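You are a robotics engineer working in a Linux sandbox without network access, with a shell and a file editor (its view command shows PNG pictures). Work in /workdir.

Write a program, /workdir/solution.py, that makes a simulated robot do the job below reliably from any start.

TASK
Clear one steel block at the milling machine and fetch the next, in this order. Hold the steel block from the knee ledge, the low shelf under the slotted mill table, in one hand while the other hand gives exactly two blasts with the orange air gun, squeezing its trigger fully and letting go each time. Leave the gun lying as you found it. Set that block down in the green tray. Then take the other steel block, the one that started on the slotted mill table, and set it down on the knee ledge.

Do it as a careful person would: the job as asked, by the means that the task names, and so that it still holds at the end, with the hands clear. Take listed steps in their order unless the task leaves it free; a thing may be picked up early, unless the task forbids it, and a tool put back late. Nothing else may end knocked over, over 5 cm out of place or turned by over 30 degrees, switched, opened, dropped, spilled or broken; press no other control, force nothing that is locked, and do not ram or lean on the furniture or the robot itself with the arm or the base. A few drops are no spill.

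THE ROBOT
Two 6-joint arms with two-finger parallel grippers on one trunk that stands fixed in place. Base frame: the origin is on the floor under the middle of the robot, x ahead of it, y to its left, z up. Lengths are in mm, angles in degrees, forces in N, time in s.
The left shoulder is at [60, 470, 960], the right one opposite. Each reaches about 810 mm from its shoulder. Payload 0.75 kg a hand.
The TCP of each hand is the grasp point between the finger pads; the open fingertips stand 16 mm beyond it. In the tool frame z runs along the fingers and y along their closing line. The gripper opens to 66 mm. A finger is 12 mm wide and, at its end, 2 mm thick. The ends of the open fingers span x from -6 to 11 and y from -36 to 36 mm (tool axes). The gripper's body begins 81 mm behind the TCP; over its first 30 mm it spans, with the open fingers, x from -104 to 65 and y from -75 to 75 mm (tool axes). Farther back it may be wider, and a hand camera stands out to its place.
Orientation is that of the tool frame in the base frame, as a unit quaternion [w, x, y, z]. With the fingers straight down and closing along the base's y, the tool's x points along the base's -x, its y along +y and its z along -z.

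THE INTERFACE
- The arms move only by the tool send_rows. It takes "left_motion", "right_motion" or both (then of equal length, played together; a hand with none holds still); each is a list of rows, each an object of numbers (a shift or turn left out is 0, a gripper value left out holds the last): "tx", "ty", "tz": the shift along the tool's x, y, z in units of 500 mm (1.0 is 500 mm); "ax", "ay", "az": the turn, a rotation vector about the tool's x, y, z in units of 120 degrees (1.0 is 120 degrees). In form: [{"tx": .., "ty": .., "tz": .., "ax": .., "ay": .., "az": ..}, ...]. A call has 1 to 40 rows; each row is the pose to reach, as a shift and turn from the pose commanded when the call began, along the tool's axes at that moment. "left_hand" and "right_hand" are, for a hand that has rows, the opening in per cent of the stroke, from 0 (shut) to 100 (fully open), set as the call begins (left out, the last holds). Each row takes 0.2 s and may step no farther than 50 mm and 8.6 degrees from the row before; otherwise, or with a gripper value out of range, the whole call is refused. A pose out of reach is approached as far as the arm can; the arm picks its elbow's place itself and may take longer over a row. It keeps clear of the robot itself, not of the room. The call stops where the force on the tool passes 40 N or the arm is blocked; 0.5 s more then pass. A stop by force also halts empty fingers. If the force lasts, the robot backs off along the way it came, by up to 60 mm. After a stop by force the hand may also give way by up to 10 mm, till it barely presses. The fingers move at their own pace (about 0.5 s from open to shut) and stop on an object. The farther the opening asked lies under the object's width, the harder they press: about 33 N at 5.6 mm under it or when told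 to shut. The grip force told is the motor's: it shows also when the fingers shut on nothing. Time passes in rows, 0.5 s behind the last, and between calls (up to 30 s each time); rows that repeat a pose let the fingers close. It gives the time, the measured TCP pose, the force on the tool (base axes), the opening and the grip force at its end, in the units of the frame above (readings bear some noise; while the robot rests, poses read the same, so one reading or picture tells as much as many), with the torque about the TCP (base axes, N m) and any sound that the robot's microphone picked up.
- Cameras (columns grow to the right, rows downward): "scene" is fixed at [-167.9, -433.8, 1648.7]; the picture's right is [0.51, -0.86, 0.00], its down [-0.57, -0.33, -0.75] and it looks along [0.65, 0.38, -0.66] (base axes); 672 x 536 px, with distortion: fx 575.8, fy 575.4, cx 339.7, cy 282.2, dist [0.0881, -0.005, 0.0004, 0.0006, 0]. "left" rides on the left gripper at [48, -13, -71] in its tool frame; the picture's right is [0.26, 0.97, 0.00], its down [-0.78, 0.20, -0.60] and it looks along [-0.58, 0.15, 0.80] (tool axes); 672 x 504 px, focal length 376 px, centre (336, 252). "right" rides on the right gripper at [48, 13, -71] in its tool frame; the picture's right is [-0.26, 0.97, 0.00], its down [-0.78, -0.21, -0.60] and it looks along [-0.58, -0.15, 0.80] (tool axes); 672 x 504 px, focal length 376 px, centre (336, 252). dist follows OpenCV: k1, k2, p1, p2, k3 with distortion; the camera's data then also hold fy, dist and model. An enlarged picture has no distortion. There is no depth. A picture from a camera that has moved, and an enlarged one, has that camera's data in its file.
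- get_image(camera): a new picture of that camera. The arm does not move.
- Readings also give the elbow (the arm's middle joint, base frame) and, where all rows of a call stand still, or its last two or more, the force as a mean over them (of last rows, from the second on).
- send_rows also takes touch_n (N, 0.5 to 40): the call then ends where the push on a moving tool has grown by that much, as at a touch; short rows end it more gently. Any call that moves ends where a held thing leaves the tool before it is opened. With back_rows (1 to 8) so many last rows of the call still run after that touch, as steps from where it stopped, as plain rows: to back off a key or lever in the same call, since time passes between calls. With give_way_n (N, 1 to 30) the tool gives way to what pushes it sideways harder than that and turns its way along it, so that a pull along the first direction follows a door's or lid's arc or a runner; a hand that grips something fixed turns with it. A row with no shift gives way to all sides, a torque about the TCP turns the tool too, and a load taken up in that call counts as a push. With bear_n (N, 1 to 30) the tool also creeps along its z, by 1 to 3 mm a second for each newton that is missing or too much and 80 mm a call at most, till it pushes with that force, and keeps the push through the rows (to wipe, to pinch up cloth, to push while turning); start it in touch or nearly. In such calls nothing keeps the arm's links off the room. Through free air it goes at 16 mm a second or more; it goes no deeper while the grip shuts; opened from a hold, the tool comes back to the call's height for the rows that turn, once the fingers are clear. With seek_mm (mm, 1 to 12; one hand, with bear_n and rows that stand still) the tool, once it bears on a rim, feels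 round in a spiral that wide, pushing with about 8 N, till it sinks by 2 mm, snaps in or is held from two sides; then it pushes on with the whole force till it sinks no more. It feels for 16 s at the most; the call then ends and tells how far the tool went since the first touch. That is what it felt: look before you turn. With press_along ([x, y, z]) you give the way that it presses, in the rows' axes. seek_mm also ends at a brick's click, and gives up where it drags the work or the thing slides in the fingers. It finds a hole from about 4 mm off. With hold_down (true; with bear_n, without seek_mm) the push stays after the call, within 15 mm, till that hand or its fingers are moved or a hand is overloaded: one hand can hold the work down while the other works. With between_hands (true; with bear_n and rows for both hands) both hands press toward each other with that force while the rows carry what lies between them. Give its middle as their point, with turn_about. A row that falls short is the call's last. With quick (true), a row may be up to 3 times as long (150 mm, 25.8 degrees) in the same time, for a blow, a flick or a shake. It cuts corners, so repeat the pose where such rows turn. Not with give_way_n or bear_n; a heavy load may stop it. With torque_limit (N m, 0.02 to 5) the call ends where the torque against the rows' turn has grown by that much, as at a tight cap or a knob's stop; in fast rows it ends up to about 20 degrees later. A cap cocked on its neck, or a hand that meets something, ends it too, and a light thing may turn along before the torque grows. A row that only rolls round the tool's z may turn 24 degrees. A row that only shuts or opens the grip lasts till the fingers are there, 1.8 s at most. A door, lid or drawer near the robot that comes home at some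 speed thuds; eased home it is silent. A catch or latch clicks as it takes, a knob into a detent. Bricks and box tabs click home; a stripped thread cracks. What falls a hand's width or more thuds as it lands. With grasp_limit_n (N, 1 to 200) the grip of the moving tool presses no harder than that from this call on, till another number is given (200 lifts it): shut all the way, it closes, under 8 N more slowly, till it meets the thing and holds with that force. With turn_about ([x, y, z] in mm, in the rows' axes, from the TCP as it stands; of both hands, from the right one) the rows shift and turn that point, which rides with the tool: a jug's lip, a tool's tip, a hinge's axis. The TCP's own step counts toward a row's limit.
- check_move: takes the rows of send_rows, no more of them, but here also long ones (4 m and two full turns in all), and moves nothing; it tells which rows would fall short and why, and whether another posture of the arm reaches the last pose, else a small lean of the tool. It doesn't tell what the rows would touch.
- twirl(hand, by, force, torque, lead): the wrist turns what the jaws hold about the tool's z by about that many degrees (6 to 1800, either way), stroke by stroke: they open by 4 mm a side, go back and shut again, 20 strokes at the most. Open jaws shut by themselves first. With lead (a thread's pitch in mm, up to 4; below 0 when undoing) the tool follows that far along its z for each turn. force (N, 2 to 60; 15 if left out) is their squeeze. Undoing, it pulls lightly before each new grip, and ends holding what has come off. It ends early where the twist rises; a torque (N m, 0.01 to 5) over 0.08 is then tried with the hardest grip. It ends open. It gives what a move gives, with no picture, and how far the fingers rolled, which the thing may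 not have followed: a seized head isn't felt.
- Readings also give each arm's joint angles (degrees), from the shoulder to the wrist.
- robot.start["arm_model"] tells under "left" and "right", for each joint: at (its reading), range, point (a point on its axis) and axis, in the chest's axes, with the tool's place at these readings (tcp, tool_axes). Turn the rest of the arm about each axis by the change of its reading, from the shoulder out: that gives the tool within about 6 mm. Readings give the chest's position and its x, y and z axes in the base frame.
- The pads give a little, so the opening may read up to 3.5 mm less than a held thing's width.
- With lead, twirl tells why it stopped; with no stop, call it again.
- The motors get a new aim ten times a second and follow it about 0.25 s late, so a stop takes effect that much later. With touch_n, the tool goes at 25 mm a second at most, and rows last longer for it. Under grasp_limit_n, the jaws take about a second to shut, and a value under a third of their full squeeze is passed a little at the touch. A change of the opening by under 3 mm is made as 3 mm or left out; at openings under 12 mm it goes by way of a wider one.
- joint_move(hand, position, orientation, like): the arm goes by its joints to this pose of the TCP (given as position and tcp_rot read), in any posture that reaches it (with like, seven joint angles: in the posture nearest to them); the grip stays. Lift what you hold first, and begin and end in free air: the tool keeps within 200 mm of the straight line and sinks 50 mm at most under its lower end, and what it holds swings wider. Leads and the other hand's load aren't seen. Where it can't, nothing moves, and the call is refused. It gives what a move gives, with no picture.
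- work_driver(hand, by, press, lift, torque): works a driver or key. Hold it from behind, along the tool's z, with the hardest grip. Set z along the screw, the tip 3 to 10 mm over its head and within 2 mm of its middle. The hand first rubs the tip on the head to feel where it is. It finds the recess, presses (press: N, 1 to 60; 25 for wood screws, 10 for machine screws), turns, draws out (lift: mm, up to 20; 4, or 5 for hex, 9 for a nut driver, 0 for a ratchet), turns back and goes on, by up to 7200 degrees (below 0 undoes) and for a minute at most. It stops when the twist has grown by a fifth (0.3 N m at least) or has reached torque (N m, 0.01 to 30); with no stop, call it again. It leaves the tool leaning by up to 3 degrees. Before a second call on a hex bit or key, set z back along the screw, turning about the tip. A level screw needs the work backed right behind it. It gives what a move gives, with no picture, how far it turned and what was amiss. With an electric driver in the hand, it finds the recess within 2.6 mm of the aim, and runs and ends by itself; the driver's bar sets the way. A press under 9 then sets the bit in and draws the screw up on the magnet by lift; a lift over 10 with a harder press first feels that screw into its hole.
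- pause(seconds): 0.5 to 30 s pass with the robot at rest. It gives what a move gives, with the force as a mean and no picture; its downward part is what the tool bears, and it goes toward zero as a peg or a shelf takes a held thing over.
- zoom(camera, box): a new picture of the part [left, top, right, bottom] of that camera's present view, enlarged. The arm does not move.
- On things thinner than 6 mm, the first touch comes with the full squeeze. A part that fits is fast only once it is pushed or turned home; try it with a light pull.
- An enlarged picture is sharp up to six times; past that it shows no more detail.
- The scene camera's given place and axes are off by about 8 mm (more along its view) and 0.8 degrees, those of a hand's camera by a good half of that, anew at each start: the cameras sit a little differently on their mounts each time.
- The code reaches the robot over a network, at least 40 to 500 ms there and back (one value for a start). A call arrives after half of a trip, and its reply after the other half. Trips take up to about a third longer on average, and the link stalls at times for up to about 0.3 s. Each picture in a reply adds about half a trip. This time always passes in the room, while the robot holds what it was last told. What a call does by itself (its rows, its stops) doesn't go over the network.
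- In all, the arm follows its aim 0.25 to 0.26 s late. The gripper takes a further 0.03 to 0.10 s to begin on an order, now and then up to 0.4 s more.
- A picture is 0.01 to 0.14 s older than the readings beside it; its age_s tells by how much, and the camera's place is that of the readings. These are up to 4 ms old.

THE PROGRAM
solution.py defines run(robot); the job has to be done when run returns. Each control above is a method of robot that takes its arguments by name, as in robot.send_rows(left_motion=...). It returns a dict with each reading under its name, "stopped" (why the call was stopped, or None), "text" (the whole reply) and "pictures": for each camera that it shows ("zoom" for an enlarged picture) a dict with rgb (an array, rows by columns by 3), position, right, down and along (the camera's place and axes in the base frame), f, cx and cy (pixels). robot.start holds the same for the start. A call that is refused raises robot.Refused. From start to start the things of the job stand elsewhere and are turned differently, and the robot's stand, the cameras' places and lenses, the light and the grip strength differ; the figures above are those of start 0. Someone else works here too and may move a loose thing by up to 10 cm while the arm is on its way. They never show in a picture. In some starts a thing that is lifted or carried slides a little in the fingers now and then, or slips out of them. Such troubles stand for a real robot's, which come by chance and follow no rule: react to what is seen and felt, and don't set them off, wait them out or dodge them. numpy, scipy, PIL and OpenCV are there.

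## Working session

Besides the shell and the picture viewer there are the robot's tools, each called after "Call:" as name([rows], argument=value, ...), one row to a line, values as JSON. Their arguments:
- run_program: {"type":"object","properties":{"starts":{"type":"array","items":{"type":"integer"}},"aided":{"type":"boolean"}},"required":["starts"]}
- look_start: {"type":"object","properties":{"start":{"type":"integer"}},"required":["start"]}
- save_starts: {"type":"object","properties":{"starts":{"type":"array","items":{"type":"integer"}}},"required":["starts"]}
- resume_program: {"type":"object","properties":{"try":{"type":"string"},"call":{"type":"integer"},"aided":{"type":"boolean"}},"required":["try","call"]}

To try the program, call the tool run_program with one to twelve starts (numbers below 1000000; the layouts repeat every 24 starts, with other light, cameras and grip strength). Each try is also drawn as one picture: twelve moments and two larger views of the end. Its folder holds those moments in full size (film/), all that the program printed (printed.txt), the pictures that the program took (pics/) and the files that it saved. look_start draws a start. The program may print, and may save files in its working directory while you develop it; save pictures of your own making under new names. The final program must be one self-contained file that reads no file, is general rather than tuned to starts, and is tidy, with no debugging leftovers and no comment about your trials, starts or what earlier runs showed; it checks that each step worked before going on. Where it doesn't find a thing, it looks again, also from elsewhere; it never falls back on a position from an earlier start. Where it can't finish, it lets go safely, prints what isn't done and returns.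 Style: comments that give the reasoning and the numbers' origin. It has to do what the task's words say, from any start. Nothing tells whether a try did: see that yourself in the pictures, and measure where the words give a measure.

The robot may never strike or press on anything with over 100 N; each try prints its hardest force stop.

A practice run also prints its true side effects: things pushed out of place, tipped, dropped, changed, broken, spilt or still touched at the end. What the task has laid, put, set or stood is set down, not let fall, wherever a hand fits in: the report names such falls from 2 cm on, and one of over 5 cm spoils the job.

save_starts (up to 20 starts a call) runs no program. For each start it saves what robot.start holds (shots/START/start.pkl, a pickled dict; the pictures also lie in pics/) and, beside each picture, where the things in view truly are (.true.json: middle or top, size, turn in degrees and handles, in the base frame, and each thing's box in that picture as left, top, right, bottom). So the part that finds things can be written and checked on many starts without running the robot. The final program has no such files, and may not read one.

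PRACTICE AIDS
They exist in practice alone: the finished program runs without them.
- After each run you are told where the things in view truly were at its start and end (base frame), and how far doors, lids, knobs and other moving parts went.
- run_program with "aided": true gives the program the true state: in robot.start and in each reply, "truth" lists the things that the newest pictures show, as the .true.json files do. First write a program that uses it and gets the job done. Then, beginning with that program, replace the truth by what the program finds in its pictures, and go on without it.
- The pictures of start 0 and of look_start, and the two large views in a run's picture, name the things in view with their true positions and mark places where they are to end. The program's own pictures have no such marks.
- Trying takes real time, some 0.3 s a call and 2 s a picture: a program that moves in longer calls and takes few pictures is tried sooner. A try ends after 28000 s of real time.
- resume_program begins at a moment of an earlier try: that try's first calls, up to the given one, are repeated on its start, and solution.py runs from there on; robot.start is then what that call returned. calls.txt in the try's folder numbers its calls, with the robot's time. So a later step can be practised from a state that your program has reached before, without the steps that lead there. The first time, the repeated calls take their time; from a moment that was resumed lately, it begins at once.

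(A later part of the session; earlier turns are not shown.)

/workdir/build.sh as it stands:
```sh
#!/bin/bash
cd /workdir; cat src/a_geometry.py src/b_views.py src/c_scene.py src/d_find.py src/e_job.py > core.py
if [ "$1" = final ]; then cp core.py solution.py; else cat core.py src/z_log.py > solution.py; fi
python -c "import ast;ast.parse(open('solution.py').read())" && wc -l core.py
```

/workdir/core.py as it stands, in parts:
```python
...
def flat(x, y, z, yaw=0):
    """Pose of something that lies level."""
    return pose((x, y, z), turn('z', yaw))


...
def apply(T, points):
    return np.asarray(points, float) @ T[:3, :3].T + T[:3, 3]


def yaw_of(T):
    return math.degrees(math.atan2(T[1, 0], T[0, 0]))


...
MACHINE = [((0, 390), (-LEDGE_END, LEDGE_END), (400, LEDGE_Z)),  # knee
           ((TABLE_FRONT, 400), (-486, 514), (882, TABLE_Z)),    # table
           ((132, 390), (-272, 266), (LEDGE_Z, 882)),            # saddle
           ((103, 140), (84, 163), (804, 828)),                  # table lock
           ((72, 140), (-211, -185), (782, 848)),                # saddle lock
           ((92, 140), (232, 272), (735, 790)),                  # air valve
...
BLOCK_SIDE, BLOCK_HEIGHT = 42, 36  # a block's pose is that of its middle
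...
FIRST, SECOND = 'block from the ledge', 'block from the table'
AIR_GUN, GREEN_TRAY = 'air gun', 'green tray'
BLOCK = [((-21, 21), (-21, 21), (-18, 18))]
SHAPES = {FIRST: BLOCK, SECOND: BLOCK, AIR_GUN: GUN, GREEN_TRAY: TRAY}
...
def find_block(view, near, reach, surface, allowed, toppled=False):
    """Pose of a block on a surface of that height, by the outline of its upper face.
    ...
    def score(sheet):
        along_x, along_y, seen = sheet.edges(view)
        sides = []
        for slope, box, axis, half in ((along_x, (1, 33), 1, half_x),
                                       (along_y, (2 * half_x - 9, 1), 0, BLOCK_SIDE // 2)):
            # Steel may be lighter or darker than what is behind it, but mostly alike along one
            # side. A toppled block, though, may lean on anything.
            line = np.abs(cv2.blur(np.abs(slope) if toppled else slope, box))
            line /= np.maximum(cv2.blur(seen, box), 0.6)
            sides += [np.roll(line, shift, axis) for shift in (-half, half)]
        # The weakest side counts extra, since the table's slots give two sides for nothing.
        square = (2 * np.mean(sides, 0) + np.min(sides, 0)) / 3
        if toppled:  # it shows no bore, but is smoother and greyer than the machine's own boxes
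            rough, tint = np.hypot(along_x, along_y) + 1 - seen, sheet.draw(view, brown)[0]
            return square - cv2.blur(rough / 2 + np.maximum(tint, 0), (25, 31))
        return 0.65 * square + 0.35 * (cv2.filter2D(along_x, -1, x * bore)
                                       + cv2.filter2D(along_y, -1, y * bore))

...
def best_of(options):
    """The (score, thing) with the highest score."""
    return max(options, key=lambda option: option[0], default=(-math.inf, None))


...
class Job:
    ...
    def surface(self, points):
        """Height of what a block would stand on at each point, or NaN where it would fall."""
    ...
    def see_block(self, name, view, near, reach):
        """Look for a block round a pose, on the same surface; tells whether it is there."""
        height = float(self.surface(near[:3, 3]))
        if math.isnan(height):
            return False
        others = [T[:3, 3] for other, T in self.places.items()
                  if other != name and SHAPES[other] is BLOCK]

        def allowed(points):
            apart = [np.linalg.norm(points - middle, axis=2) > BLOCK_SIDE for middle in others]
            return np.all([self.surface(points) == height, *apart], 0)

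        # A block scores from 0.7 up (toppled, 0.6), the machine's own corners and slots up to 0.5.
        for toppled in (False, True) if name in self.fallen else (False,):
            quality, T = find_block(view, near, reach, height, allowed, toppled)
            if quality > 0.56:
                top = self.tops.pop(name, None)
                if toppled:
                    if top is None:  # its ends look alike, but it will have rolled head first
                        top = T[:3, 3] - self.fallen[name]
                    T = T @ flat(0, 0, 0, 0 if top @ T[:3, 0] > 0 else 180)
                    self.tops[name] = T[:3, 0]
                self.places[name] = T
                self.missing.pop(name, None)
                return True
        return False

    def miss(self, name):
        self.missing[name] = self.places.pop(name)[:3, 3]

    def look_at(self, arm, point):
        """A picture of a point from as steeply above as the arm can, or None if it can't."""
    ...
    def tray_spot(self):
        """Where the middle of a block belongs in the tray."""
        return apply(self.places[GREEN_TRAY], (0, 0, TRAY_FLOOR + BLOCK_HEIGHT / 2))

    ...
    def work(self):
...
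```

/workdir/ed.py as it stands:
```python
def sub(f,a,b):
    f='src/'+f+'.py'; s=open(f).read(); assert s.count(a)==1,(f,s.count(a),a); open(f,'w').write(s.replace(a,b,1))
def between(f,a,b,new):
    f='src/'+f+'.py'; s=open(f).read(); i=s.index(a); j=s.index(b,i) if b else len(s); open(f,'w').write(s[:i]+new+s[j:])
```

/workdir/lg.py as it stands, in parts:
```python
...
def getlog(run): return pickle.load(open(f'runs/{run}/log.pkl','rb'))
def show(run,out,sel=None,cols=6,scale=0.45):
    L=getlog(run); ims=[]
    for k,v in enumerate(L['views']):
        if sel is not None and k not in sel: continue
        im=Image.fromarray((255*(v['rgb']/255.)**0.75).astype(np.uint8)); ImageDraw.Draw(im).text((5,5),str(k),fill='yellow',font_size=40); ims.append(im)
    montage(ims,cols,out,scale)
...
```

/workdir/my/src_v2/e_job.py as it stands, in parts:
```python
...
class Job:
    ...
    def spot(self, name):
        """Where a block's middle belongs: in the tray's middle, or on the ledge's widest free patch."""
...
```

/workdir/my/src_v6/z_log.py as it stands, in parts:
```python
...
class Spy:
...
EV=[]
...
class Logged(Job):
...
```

```bash
cd /workdir && export OMP_NUM_THREADS=1; python - <<'E'
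from ed import *
sub('d_find',"rough / 2","rough / 4")
between('e_job',"        def allowed(points):","    def miss(self",'''        def allowed(points):
            middles = apply(np.linalg.inv(self.machine), points - (0, 0, BLOCK_SIDE / 2))
            outside = [((middles < low) | (middles > high)).any(2)
                       for low, high in np.transpose(MACHINE, (0, 2, 1))]
            apart = [np.linalg.norm(points - other, axis=2) > BLOCK_SIDE for other in others]
            return np.all([self.surface(points) == height, *outside, *apart], 0)

        quality, T, toppled = best_of([(*find_block(view, near, reach, height, allowed, way), way)
                                       for way in {False, name in self.fallen}])
        # A block scores from 0.65 up, the machine's own corners and slots up to 0.5.
        if quality < 0.56:
            return False
        top = self.tops.pop(name, None)
        if toppled:
            if top is None:  # its ends look alike, but it will have rolled head first
                top = T[:3, 3] - self.fallen[name]
            T = T @ flat(0, 0, 0, 0 if top @ T[:3, 0] > 0 else 180)
            self.tops[name] = T[:3, 0]
        self.places[name] = T
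        self.missing.pop(name, None)
        return True

''')
sub('e_job',"""        others = [T[:3, 3] for other, T in self.places.items()
                  if other != name and SHAPES[other] is BLOCK]""","""        others = [T[:3, 3] for key, T in self.places.items() if key != name and SHAPES[key] is BLOCK]""")
E
./build.sh final; awk 'length>100' core.py; sed -n '/def see_block/,/def miss/p' core.py
```

```text
1374 core.py
        others = [T[:3, 3] for key, T in self.places.items() if key != name and SHAPES[key] is BLOCK]
    def see_block(self, name, view, near, reach):
        """Look for a block round a pose, on the same surface; tells whether it is there."""
        height = float(self.surface(near[:3, 3]))
        if math.isnan(height):
            return False
        others = [T[:3, 3] for key, T in self.places.items() if key != name and SHAPES[key] is BLOCK]

        def allowed(points):
            middles = apply(np.linalg.inv(self.machine), points - (0, 0, BLOCK_SIDE / 2))
            outside = [((middles < low) | (middles > high)).any(2)
                       for low, high in np.transpose(MACHINE, (0, 2, 1))]
            apart = [np.linalg.norm(points - other, axis=2) > BLOCK_SIDE for other in others]
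            return np.all([self.surface(points) == height, *outside, *apart], 0)

        quality, T, toppled = best_of([(*find_block(view, near, reach, height, allowed, way), way)
                                       for way in {False, name in self.fallen}])
        # A block scores from 0.65 up, the machine's own corners and slots up to 0.5.
        if quality < 0.56:
            return False
        top = self.tops.pop(name, None)
        if toppled:
            if top is None:  # its ends look alike, but it will have rolled head first
                top = T[:3, 3] - self.fallen[name]
            T = T @ flat(0, 0, 0, 0 if top @ T[:3, 0] > 0 else 180)
            self.tops[name] = T[:3, 0]
        self.places[name] = T
        self.missing.pop(name, None)
        return True

    def miss(self, name):
```

```bash
cd /workdir && python - <<'E'
from ed import *
sub('e_job',"""        others = [T[:3, 3] for key, T in self.places.items() if key != name and SHAPES[key] is BLOCK]""","""        others = [self.places[key][:3, 3] for key in {FIRST, SECOND} - {name} if key in self.places]""")
E
./build.sh final; cat > my/z_after2.py <<'E'

class After(Logged):
    def survey(s):
        super().survey(); s.blasts=2; s.gun_as_found=s.places[AIR_GUN]
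        s.missing={FIRST:s.tray_spot()}; s.fallen[FIRST]=s.tray_spot()+(60,0,0)
    def blow_off(s): pass
    def deliver(s,arm,name,spot):
        if name==FIRST: super().deliver(arm,name,spot)
    def set_down(s,arm,spot):
        super().set_down(arm,spot); print('set',spot.round(),{k[-5:]:round(math.degrees(math.atan2(v[1],v[0]))) for k,v in s.tops.items()})
def run(robot):
    spy=Spy(robot); Logged.spy=spy; j=After(spy); j.views=[]; j.cal=[]
    j.work()
    pickle.dump(dict(views=[{k:x for k,x in v.__dict__.items() if k not in('features','rays','free')} for v in j.views],calls=spy.calls,cal=j.cal,ev=EV,truth0=spy.truth0,machine=j.machine),open('log.pkl','wb'))
E
cat core.py src/z_log.py my/z_after2.py > solution.py
```

```text
1374 core.py
```

Call:
resume_program(try="026_start403", call=182, aided=true)

```text
start 403: the program ran to its end; ended at 1488 s after 163 calls; force stops 0; side effects: block knee tipped; picture: runs/030_start403/film.png
truly, at the start (base frame, mm): half-chamfered steel block middle [419.0, 64.0, 747.0], turned 6.0 degrees; orange air gun trigger middle [417.0, -134.0, 738.0], turned to -0.0 degrees (shut 0.0, open 14.0); green tray top [560.0, 205.0, 942.0], turned -91.0 degrees; raw steel block middle [633.0, -377.0, 958.0], turned -99.0 degrees; mill knee ledge top [400.0, -75.0, 728.0], turned -90.0 degrees; green tray middle [560.0, 205.0, 954.0], turned -90.0 degrees; table lock lever middle [470.0, 65.0, 815.0], turned to 0.0 degrees (shut 0.0, open 70.0); spindle middle [625.0, -70.0, 1168.0], turned to 0.0 degrees (shut 0.0, open 360.0); saddle lock lever middle [463.0, -272.0, 805.0], turned to 0.0 degrees (shut 0.0, open 70.0); mill table middle [599.0, -46.0, 911.0], slid to 0.0 (shut -60.0, open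 60.0); quill middle [625.0, -70.0, 1292.0], slid to -0.0 (shut 0.0, open 60.0); air blow gun middle [402.0, -101.0, 739.0], turned -94.0 degrees; flat file middle [631.0, -476.0, 947.0], turned -94.0 degrees
truly, at the end (base frame, mm): half-chamfered steel block middle [549.0, 205.0, 965.0], turned -93.0 degrees; orange air gun trigger middle [425.0, -163.0, 738.0], turned to -0.0 degrees (shut 0.0, open 14.0); green tray top [560.0, 205.0, 942.0], turned -91.0 degrees; raw steel block middle [389.0, 67.0, 746.0], turned -59.0 degrees; mill knee ledge top [400.0, -75.0, 728.0], turned -90.0 degrees; flat file middle [631.0, -476.0, 947.0], turned -94.0 degrees; green tray middle [560.0, 205.0, 954.0], turned -90.0 degrees; saddle lock lever middle [463.0, -272.0, 805.0], turned to 0.0 degrees (shut 0.0, open 70.0); right table handwheel middle [578.0, -586.0, 858.0], turned to 0.0 degrees (shut 0.0, open 360.0)
truly, parts that move: orange air gun trigger turns from 0 (shut) to 14 (open) degrees: -0 at the start, -0 to -0 on the way, -0 at the end; table lock lever turns from 0 (shut) to 70 (open) degrees: 0 at the start, 0 to 0 on the way, 0 at the end; spindle turns from 0 (shut) to 360 (open) degrees: 0 at the start, 0 to 0 on the way, 0 at the end; saddle lock lever turns from 0 (shut) to 70 (open) degrees: 0 at the start, 0 to 0 on the way, 0 at the end; mill table slides from -60 (shut) to 60 (open) mm: 0 at the start, 0 to 0 on the way, 0 at the end; quill slides from 0 (shut) to 60 (open) mm: -0 at the start, -0 to -0 on the way, -0 at the end; left table handwheel turns from 0 (shut) to 360 (open) degrees: 0 at the start, 0 to 0 on the way, 0 at the end; right table handwheel turns from 0 (shut) to 360 (open) degrees: 0 at the start, 0 to 0 on the way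, 0 at the end
the left hand has no clear grasp for the block from the ledge
the left hand has no clear grasp for the block from the ledge
the left hand has no clear grasp for the block from the ledge
the right hand has no clear grasp for the block from the ledge
the left hand has no clear grasp for the block from the ledge
the left hand has no clear grasp for the block from the ledge
the left hand has no clear grasp for the block from the ledge
the right hand has no clear grasp for the block from the ledge
the left hand has no clear grasp for the block from the ledge
set [545. 210. 962.] {'ledge': -168}
the left arm stopped in row 2 (left hand): the held thing left the tool; the commanded pose is now the measured one
the block from the ledge is not in the left hand
the left arm stopped in row 2 (left hand): the held thing left the tool; the commanded pose is now the measured one
the block from the ledge is not in the left hand
Not done: setting the block from the ledge in the tray; setting the block from the table on the ledge; making sure that the air gun lies as it was found
```

```bash
cd /workdir && export OMP_NUM_THREADS=1; ./build.sh final; python - <<'E'
from lg import *
r='030_start403'; L=getlog(r); print(len(L['views']))
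for n,c,name,q,T,truth in L['ev']:
    if n=='find_block' and q>0.5:
        t=truth['half-chamfered steel block']; print(c,round(q,2),T[:3,3].round(),round(yaw_of(T)),t['centre'],t['yaw'],t.get('tilt'))
for i,(n,k,x) in enumerate(L['calls']):
    if 'left_hand' in k or x.get('stopped'):
        R=Rotation.from_quat(np.roll(x['left_tcp_rot'],-1)).as_matrix()
        print(i,len(k['left_motion']),round(k.get('left_hand',-1)),np.round(x['left_position']),'hd',round(math.degrees(math.atan2(R[1,2],R[0,2]))),'lean',round(math.degrees(math.acos(-R[2,2]))),'F' if R[2,0]<0 or 0 else '', round(R[2,0],1),x['left_gripper_width'],x['left_finger_force'],(x['stopped'] or '')[:50])
show(r,'my/r30.png',sel=range(12,40),cols=6,scale=0.36)
E
```

```text
1374 core.py
40
35 0.71 [545. 213. 965.] 70 [554.0, 206.0, 965.0] -21.0 90
39 0.54 [540. 211. 965.] -108 [554.0, 206.0, 965.0] -21.0 90
41 0.71 [546. 212. 965.] 70 [554.0, 206.0, 965.0] -21.0 90
54 0.54 [540. 210. 965.] -107 [554.0, 206.0, 965.0] -21.0 90
56 0.7 [545. 211. 965.] 70 [554.0, 206.0, 965.0] -21.0 90
69 0.55 [541. 210. 965.] -108 [554.0, 206.0, 965.0] -21.0 90
71 0.71 [545. 211. 965.] 69 [554.0, 206.0, 965.0] -21.0 90
74 0.66 [546. 210. 965.] -111 [554.0, 206.0, 965.0] -21.0 90
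95 0.63 [546. 208. 965.] -168 [552.0, 204.0, 965.0] -78.0 90
100 0.51 [538. 205. 965.] 102 [552.0, 204.0, 965.0] -78.0 90
102 0.79 [544. 207. 965.] 12 [552.0, 204.0, 965.0] -78.0 90
105 0.55 [541. 208. 965.] -164 [552.0, 204.0, 965.0] -78.0 90
107 0.82 [544. 207. 965.] 12 [552.0, 204.0, 965.0] -78.0 90
109 0.56 [538. 204. 965.] 103 [552.0, 204.0, 965.0] -78.0 90
116 0.8 [544. 207. 965.] 12 [552.0, 204.0, 965.0] -78.0 90
119 0.54 [538. 204. 965.] 102 [552.0, 204.0, 965.0] -78.0 90
121 0.83 [544. 207. 965.] 12 [552.0, 204.0, 965.0] -78.0 90
126 0.74 [545. 208. 965.] 10 [552.0, 204.0, 965.0] -78.0 90
129 0.51 [541. 205. 965.] 101 [552.0, 204.0, 965.0] -78.0 90
131 0.74 [545. 208. 965.] 12 [552.0, 204.0, 965.0] -78.0 90
135 0.64 [544. 206. 965.] -168 [552.0, 204.0, 965.0] -78.0 90
146 0.78 [544. 208. 965.] 9 [552.0, 204.0, 965.0] -79.0 90
148 0.55 [541. 207. 965.] -170 [552.0, 204.0, 965.0] -79.0 90
150 0.81 [544. 208. 965.] 9 [552.0, 204.0, 965.0] -79.0 90
153 0.56 [541. 208. 965.] -165 [552.0, 204.0, 965.0] -79.0 90
2 1 100 [ 300.  406. 1136.] hd -53 lean 4 F -0.0 65.9 0.1 
32 1 85 [ 297.  411. 1133.] hd -37 lean 1 F -0.0 56.0 0.1 
35 1 85 [ 488.  274. 1156.] hd -46 lean 44  0.7 56.0 0.1 
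43 1 85 [ 479.  279. 1171.] hd -45 lean 46  0.7 56.0 0.0 
50 1 85 [ 302.  404. 1136.] hd -51 lean 4 F -0.0 56.0 0.2 
51 1 85 [ 302.  404. 1136.] hd -50 lean 4 F -0.0 56.0 0.1 
58 1 85 [ 480.  278. 1172.] hd -45 lean 46  0.7 56.0 0.1 
65 1 85 [ 302.  405. 1137.] hd -48 lean 4 F -0.0 56.0 0.0 
66 1 85 [ 302.  405. 1137.] hd -48 lean 4 F -0.0 56.0 0.0 
71 1 100 [ 479.  278. 1172.] hd -45 lean 46  0.7 65.9 0.1 
76 1 0 [553. 209. 982.] hd -37 lean 36  0.6 35.8 22.1 
91 1 85 [555. 208. 983.] hd -76 lean 38  0.6 56.0 0.1 
95 1 85 [ 547.  238. 1031.] hd -76 lean 38  0.6 56.0 0.1 
102 1 100 [ 456.  231. 1171.] hd -19 lean 44  0.7 65.9 0.0 
109 1 85 [ 505.  183. 1004.] hd 25 lean 42  0.7 56.0 0.1 
116 1 100 [ 444.  226. 1164.] hd -20 lean 44  0.7 65.9 0.1 
126 1 85 [ 479.  272. 1178.] hd -45 lean 47  0.7 56.0 0.1 
137 1 0 [538. 202. 974.] hd 9 lean 38  0.6 41.8 21.9 
140 2 -1 [ 538.  203. 1011.] hd 7 lean 39  0.6 0.0 17.2 stopped in row 2 (left hand): the held thing left 
143 1 85 [ 538.  203. 1011.] hd 7 lean 39  0.6 55.6 0.0 
150 1 100 [ 455.  232. 1168.] hd -19 lean 44  0.7 65.7 0.0 
155 1 0 [535. 209. 975.] hd -2 lean 50  0.8 41.8 21.5 
158 2 -1 [ 535.  208. 1012.] hd -3 lean 52  0.8 0.0 17.8 stopped in row 2 (left hand): the held thing left 
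```

View /workdir/my/r30.png

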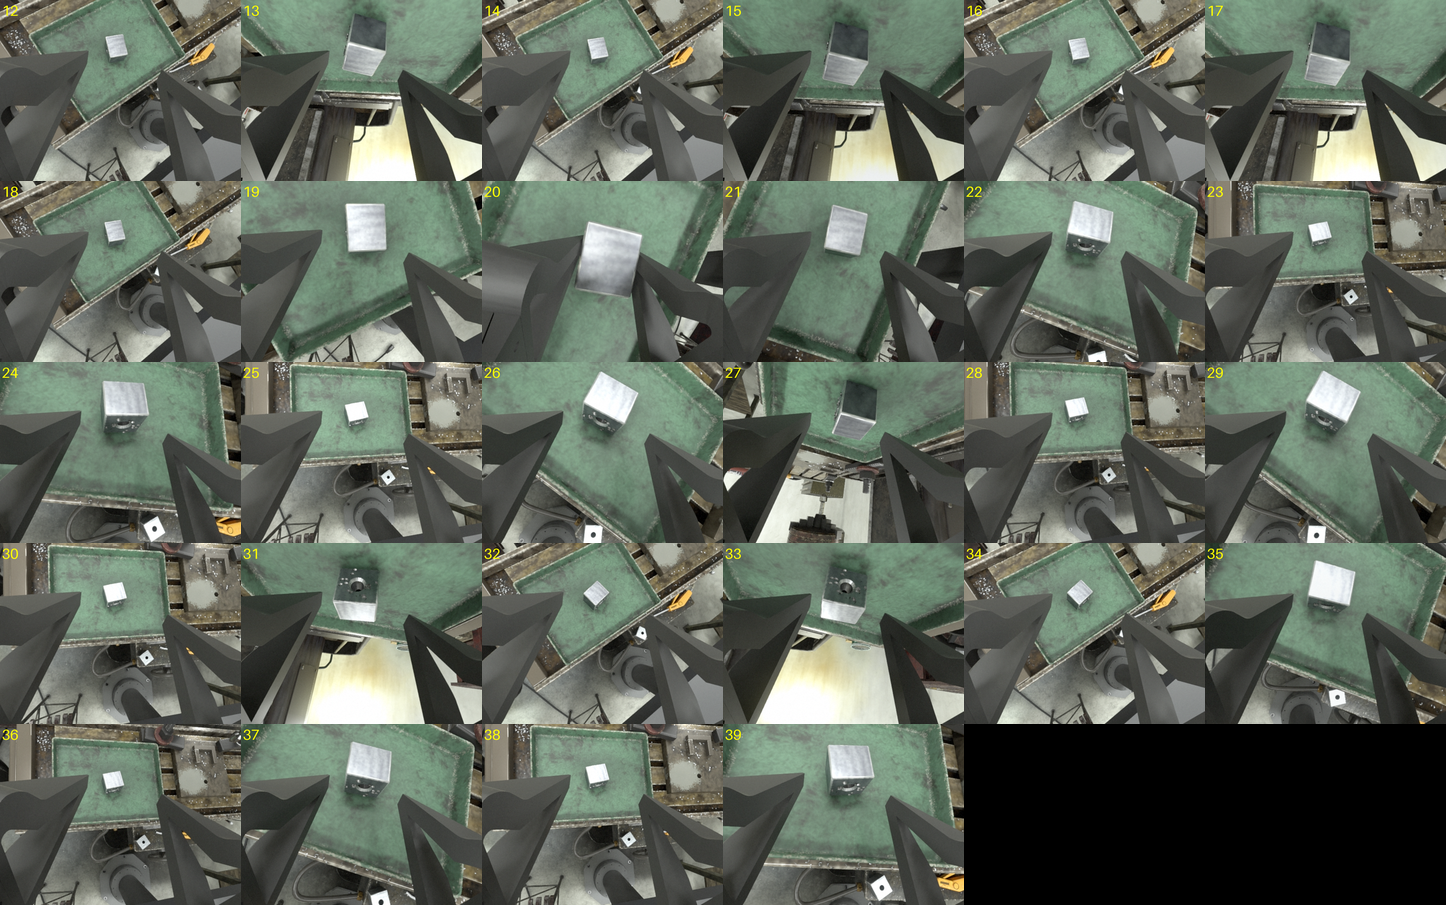

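```bash
cd /workdir && python - <<'E'
from lg import *
L=getlog('030_start403')
for i,(n,k,x) in list(enumerate(L['calls']))[134:160]:
    t=[(t['centre'],t['yaw'],t.get('tilt')) for t in x.get('truth') or [] if 'cham' in t['name']]
    heard=[l for l in x.get('text','').split('\n') if 'heard' in l]
    if i<143 or i>153: print(i,n[:4],len(k.get('left_motion',[])),x.get('left_position'),x.get('left_force'),x.get('left_gripper_width'),t,heard)
E
```

```text
134 get_ 0 None None None [([552.0, 204.0, 965.0], -78.0, 90)] []
135 send 2 [512.9, 196.7, 1006.8] [-9.1, 6.7, 0.5] 56.0 [([552.0, 204.0, 965.0], -78.0, 90)] []
136 send 6 [536.3, 202.1, 974.3] [-11.9, 7.7, -0.1] 56.0 [([552.0, 204.0, 965.0], -78.0, 90)] []
137 send 1 [537.6, 201.7, 974.3] [-11.7, 11.0, -0.5] 41.8 [([553.0, 204.0, 965.0], -78.0, 90)] []
138 paus 0 [537.7, 201.6, 974.3] [-10.7, 9.4, 1.1] 41.8 [([553.0, 204.0, 965.0], -78.0, 90)] []
139 send 3 [536.3, 202.4, 985.1] [1.2, -1.8, -14.2] 41.8 [([551.0, 205.0, 975.0], -78.0, 89)] []
140 send 2 [537.9, 203.0, 1010.7] [-0.7, 1.3, -1.5] 0.0 [([552.0, 204.0, 965.0], -79.0, 90)] []
141 paus 0 [538.0, 203.0, 1010.8] [-0.9, 1.1, -1.1] 0.0 [([552.0, 204.0, 965.0], -79.0, 90)] []
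142 paus 0 [538.0, 203.0, 1010.8] [-0.5, 0.7, -0.9] 0.0 [([552.0, 204.0, 965.0], -79.0, 90)] []
154 send 5 [533.4, 210.0, 974.6] [-10.7, 7.7, 0.1] 65.7 [([552.0, 204.0, 965.0], -79.0, 90)] []
155 send 1 [534.8, 209.2, 974.8] [-9.5, 7.1, 0.5] 41.8 [([553.0, 207.0, 965.0], -90.0, 90)] []
156 paus 0 [534.9, 209.1, 974.8] [-8.9, 6.2, 1.2] 41.8 [([553.0, 207.0, 965.0], -90.0, 90)] []
157 send 3 [531.9, 207.0, 986.1] [3.0, -0.3, -13.6] 41.8 [([550.0, 205.0, 976.0], -89.0, 89)] []
158 send 2 [534.7, 207.5, 1011.8] [-0.3, 1.4, 1.0] 0.0 [([549.0, 205.0, 965.0], -93.0, 90)] []
159 paus 0 [534.6, 207.4, 1011.8] [0.7, 1.2, -0.1] 0.0 [([549.0, 205.0, 965.0], -93.0, 90)] []
```

```bash
cd /workdir; ls; wc -l src/*.py solution.py; cat build.sh; cat ed.py
```

```text
anchor.py
ba.py
build.sh
cal0.py
clampv.py
cloud.py
core.py
dev.py
diag1.py
ed.py
errfit.py
exp1.py
exp2.py
fmap.py
fmap2.py
fmap3.py
fmap4.py
fmap5.py
fmap6.py
fr.py
fr2.py
fr3.py
gunpose.py
kin.py
lg.py
m_.py
my
pics
plan_test.py
rect.py
runs
sfm.py
shots
sim.py
sim2.py
sim3.py
sim4.py
solution.py
src
start0
summ.py
t1.py
t10.py
t11.py
t12.py
t13.py
t2.py
t3.py
t4.py
t5.py
t6.py
t7.py
t8.py
t9.py
tri.py
   306 src/a_geometry.py
   130 src/b_views.py
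   145 src/c_scene.py
   144 src/d_find.py
   649 src/e_job.py
    32 src/z_aided.py
    30 src/z_log.py
  1374 solution.py
  2810 total
#!/bin/bash
cd /workdir; cat src/a_geometry.py src/b_views.py src/c_scene.py src/d_find.py src/e_job.py > core.py
if [ "$1" = final ]; then cp core.py solution.py; else cat core.py src/z_log.py > solution.py; fi
python -c "import ast;ast.parse(open('solution.py').read())" && wc -l core.py
def sub(f,a,b):
    f='src/'+f+'.py'; s=open(f).read(); assert s.count(a)==1,(f,s.count(a),a); open(f,'w').write(s.replace(a,b,1))
def between(f,a,b,new):
    f='src/'+f+'.py'; s=open(f).read(); i=s.index(a); j=s.index(b,i) if b else len(s); open(f,'w').write(s[:i]+new+s[j:])
```

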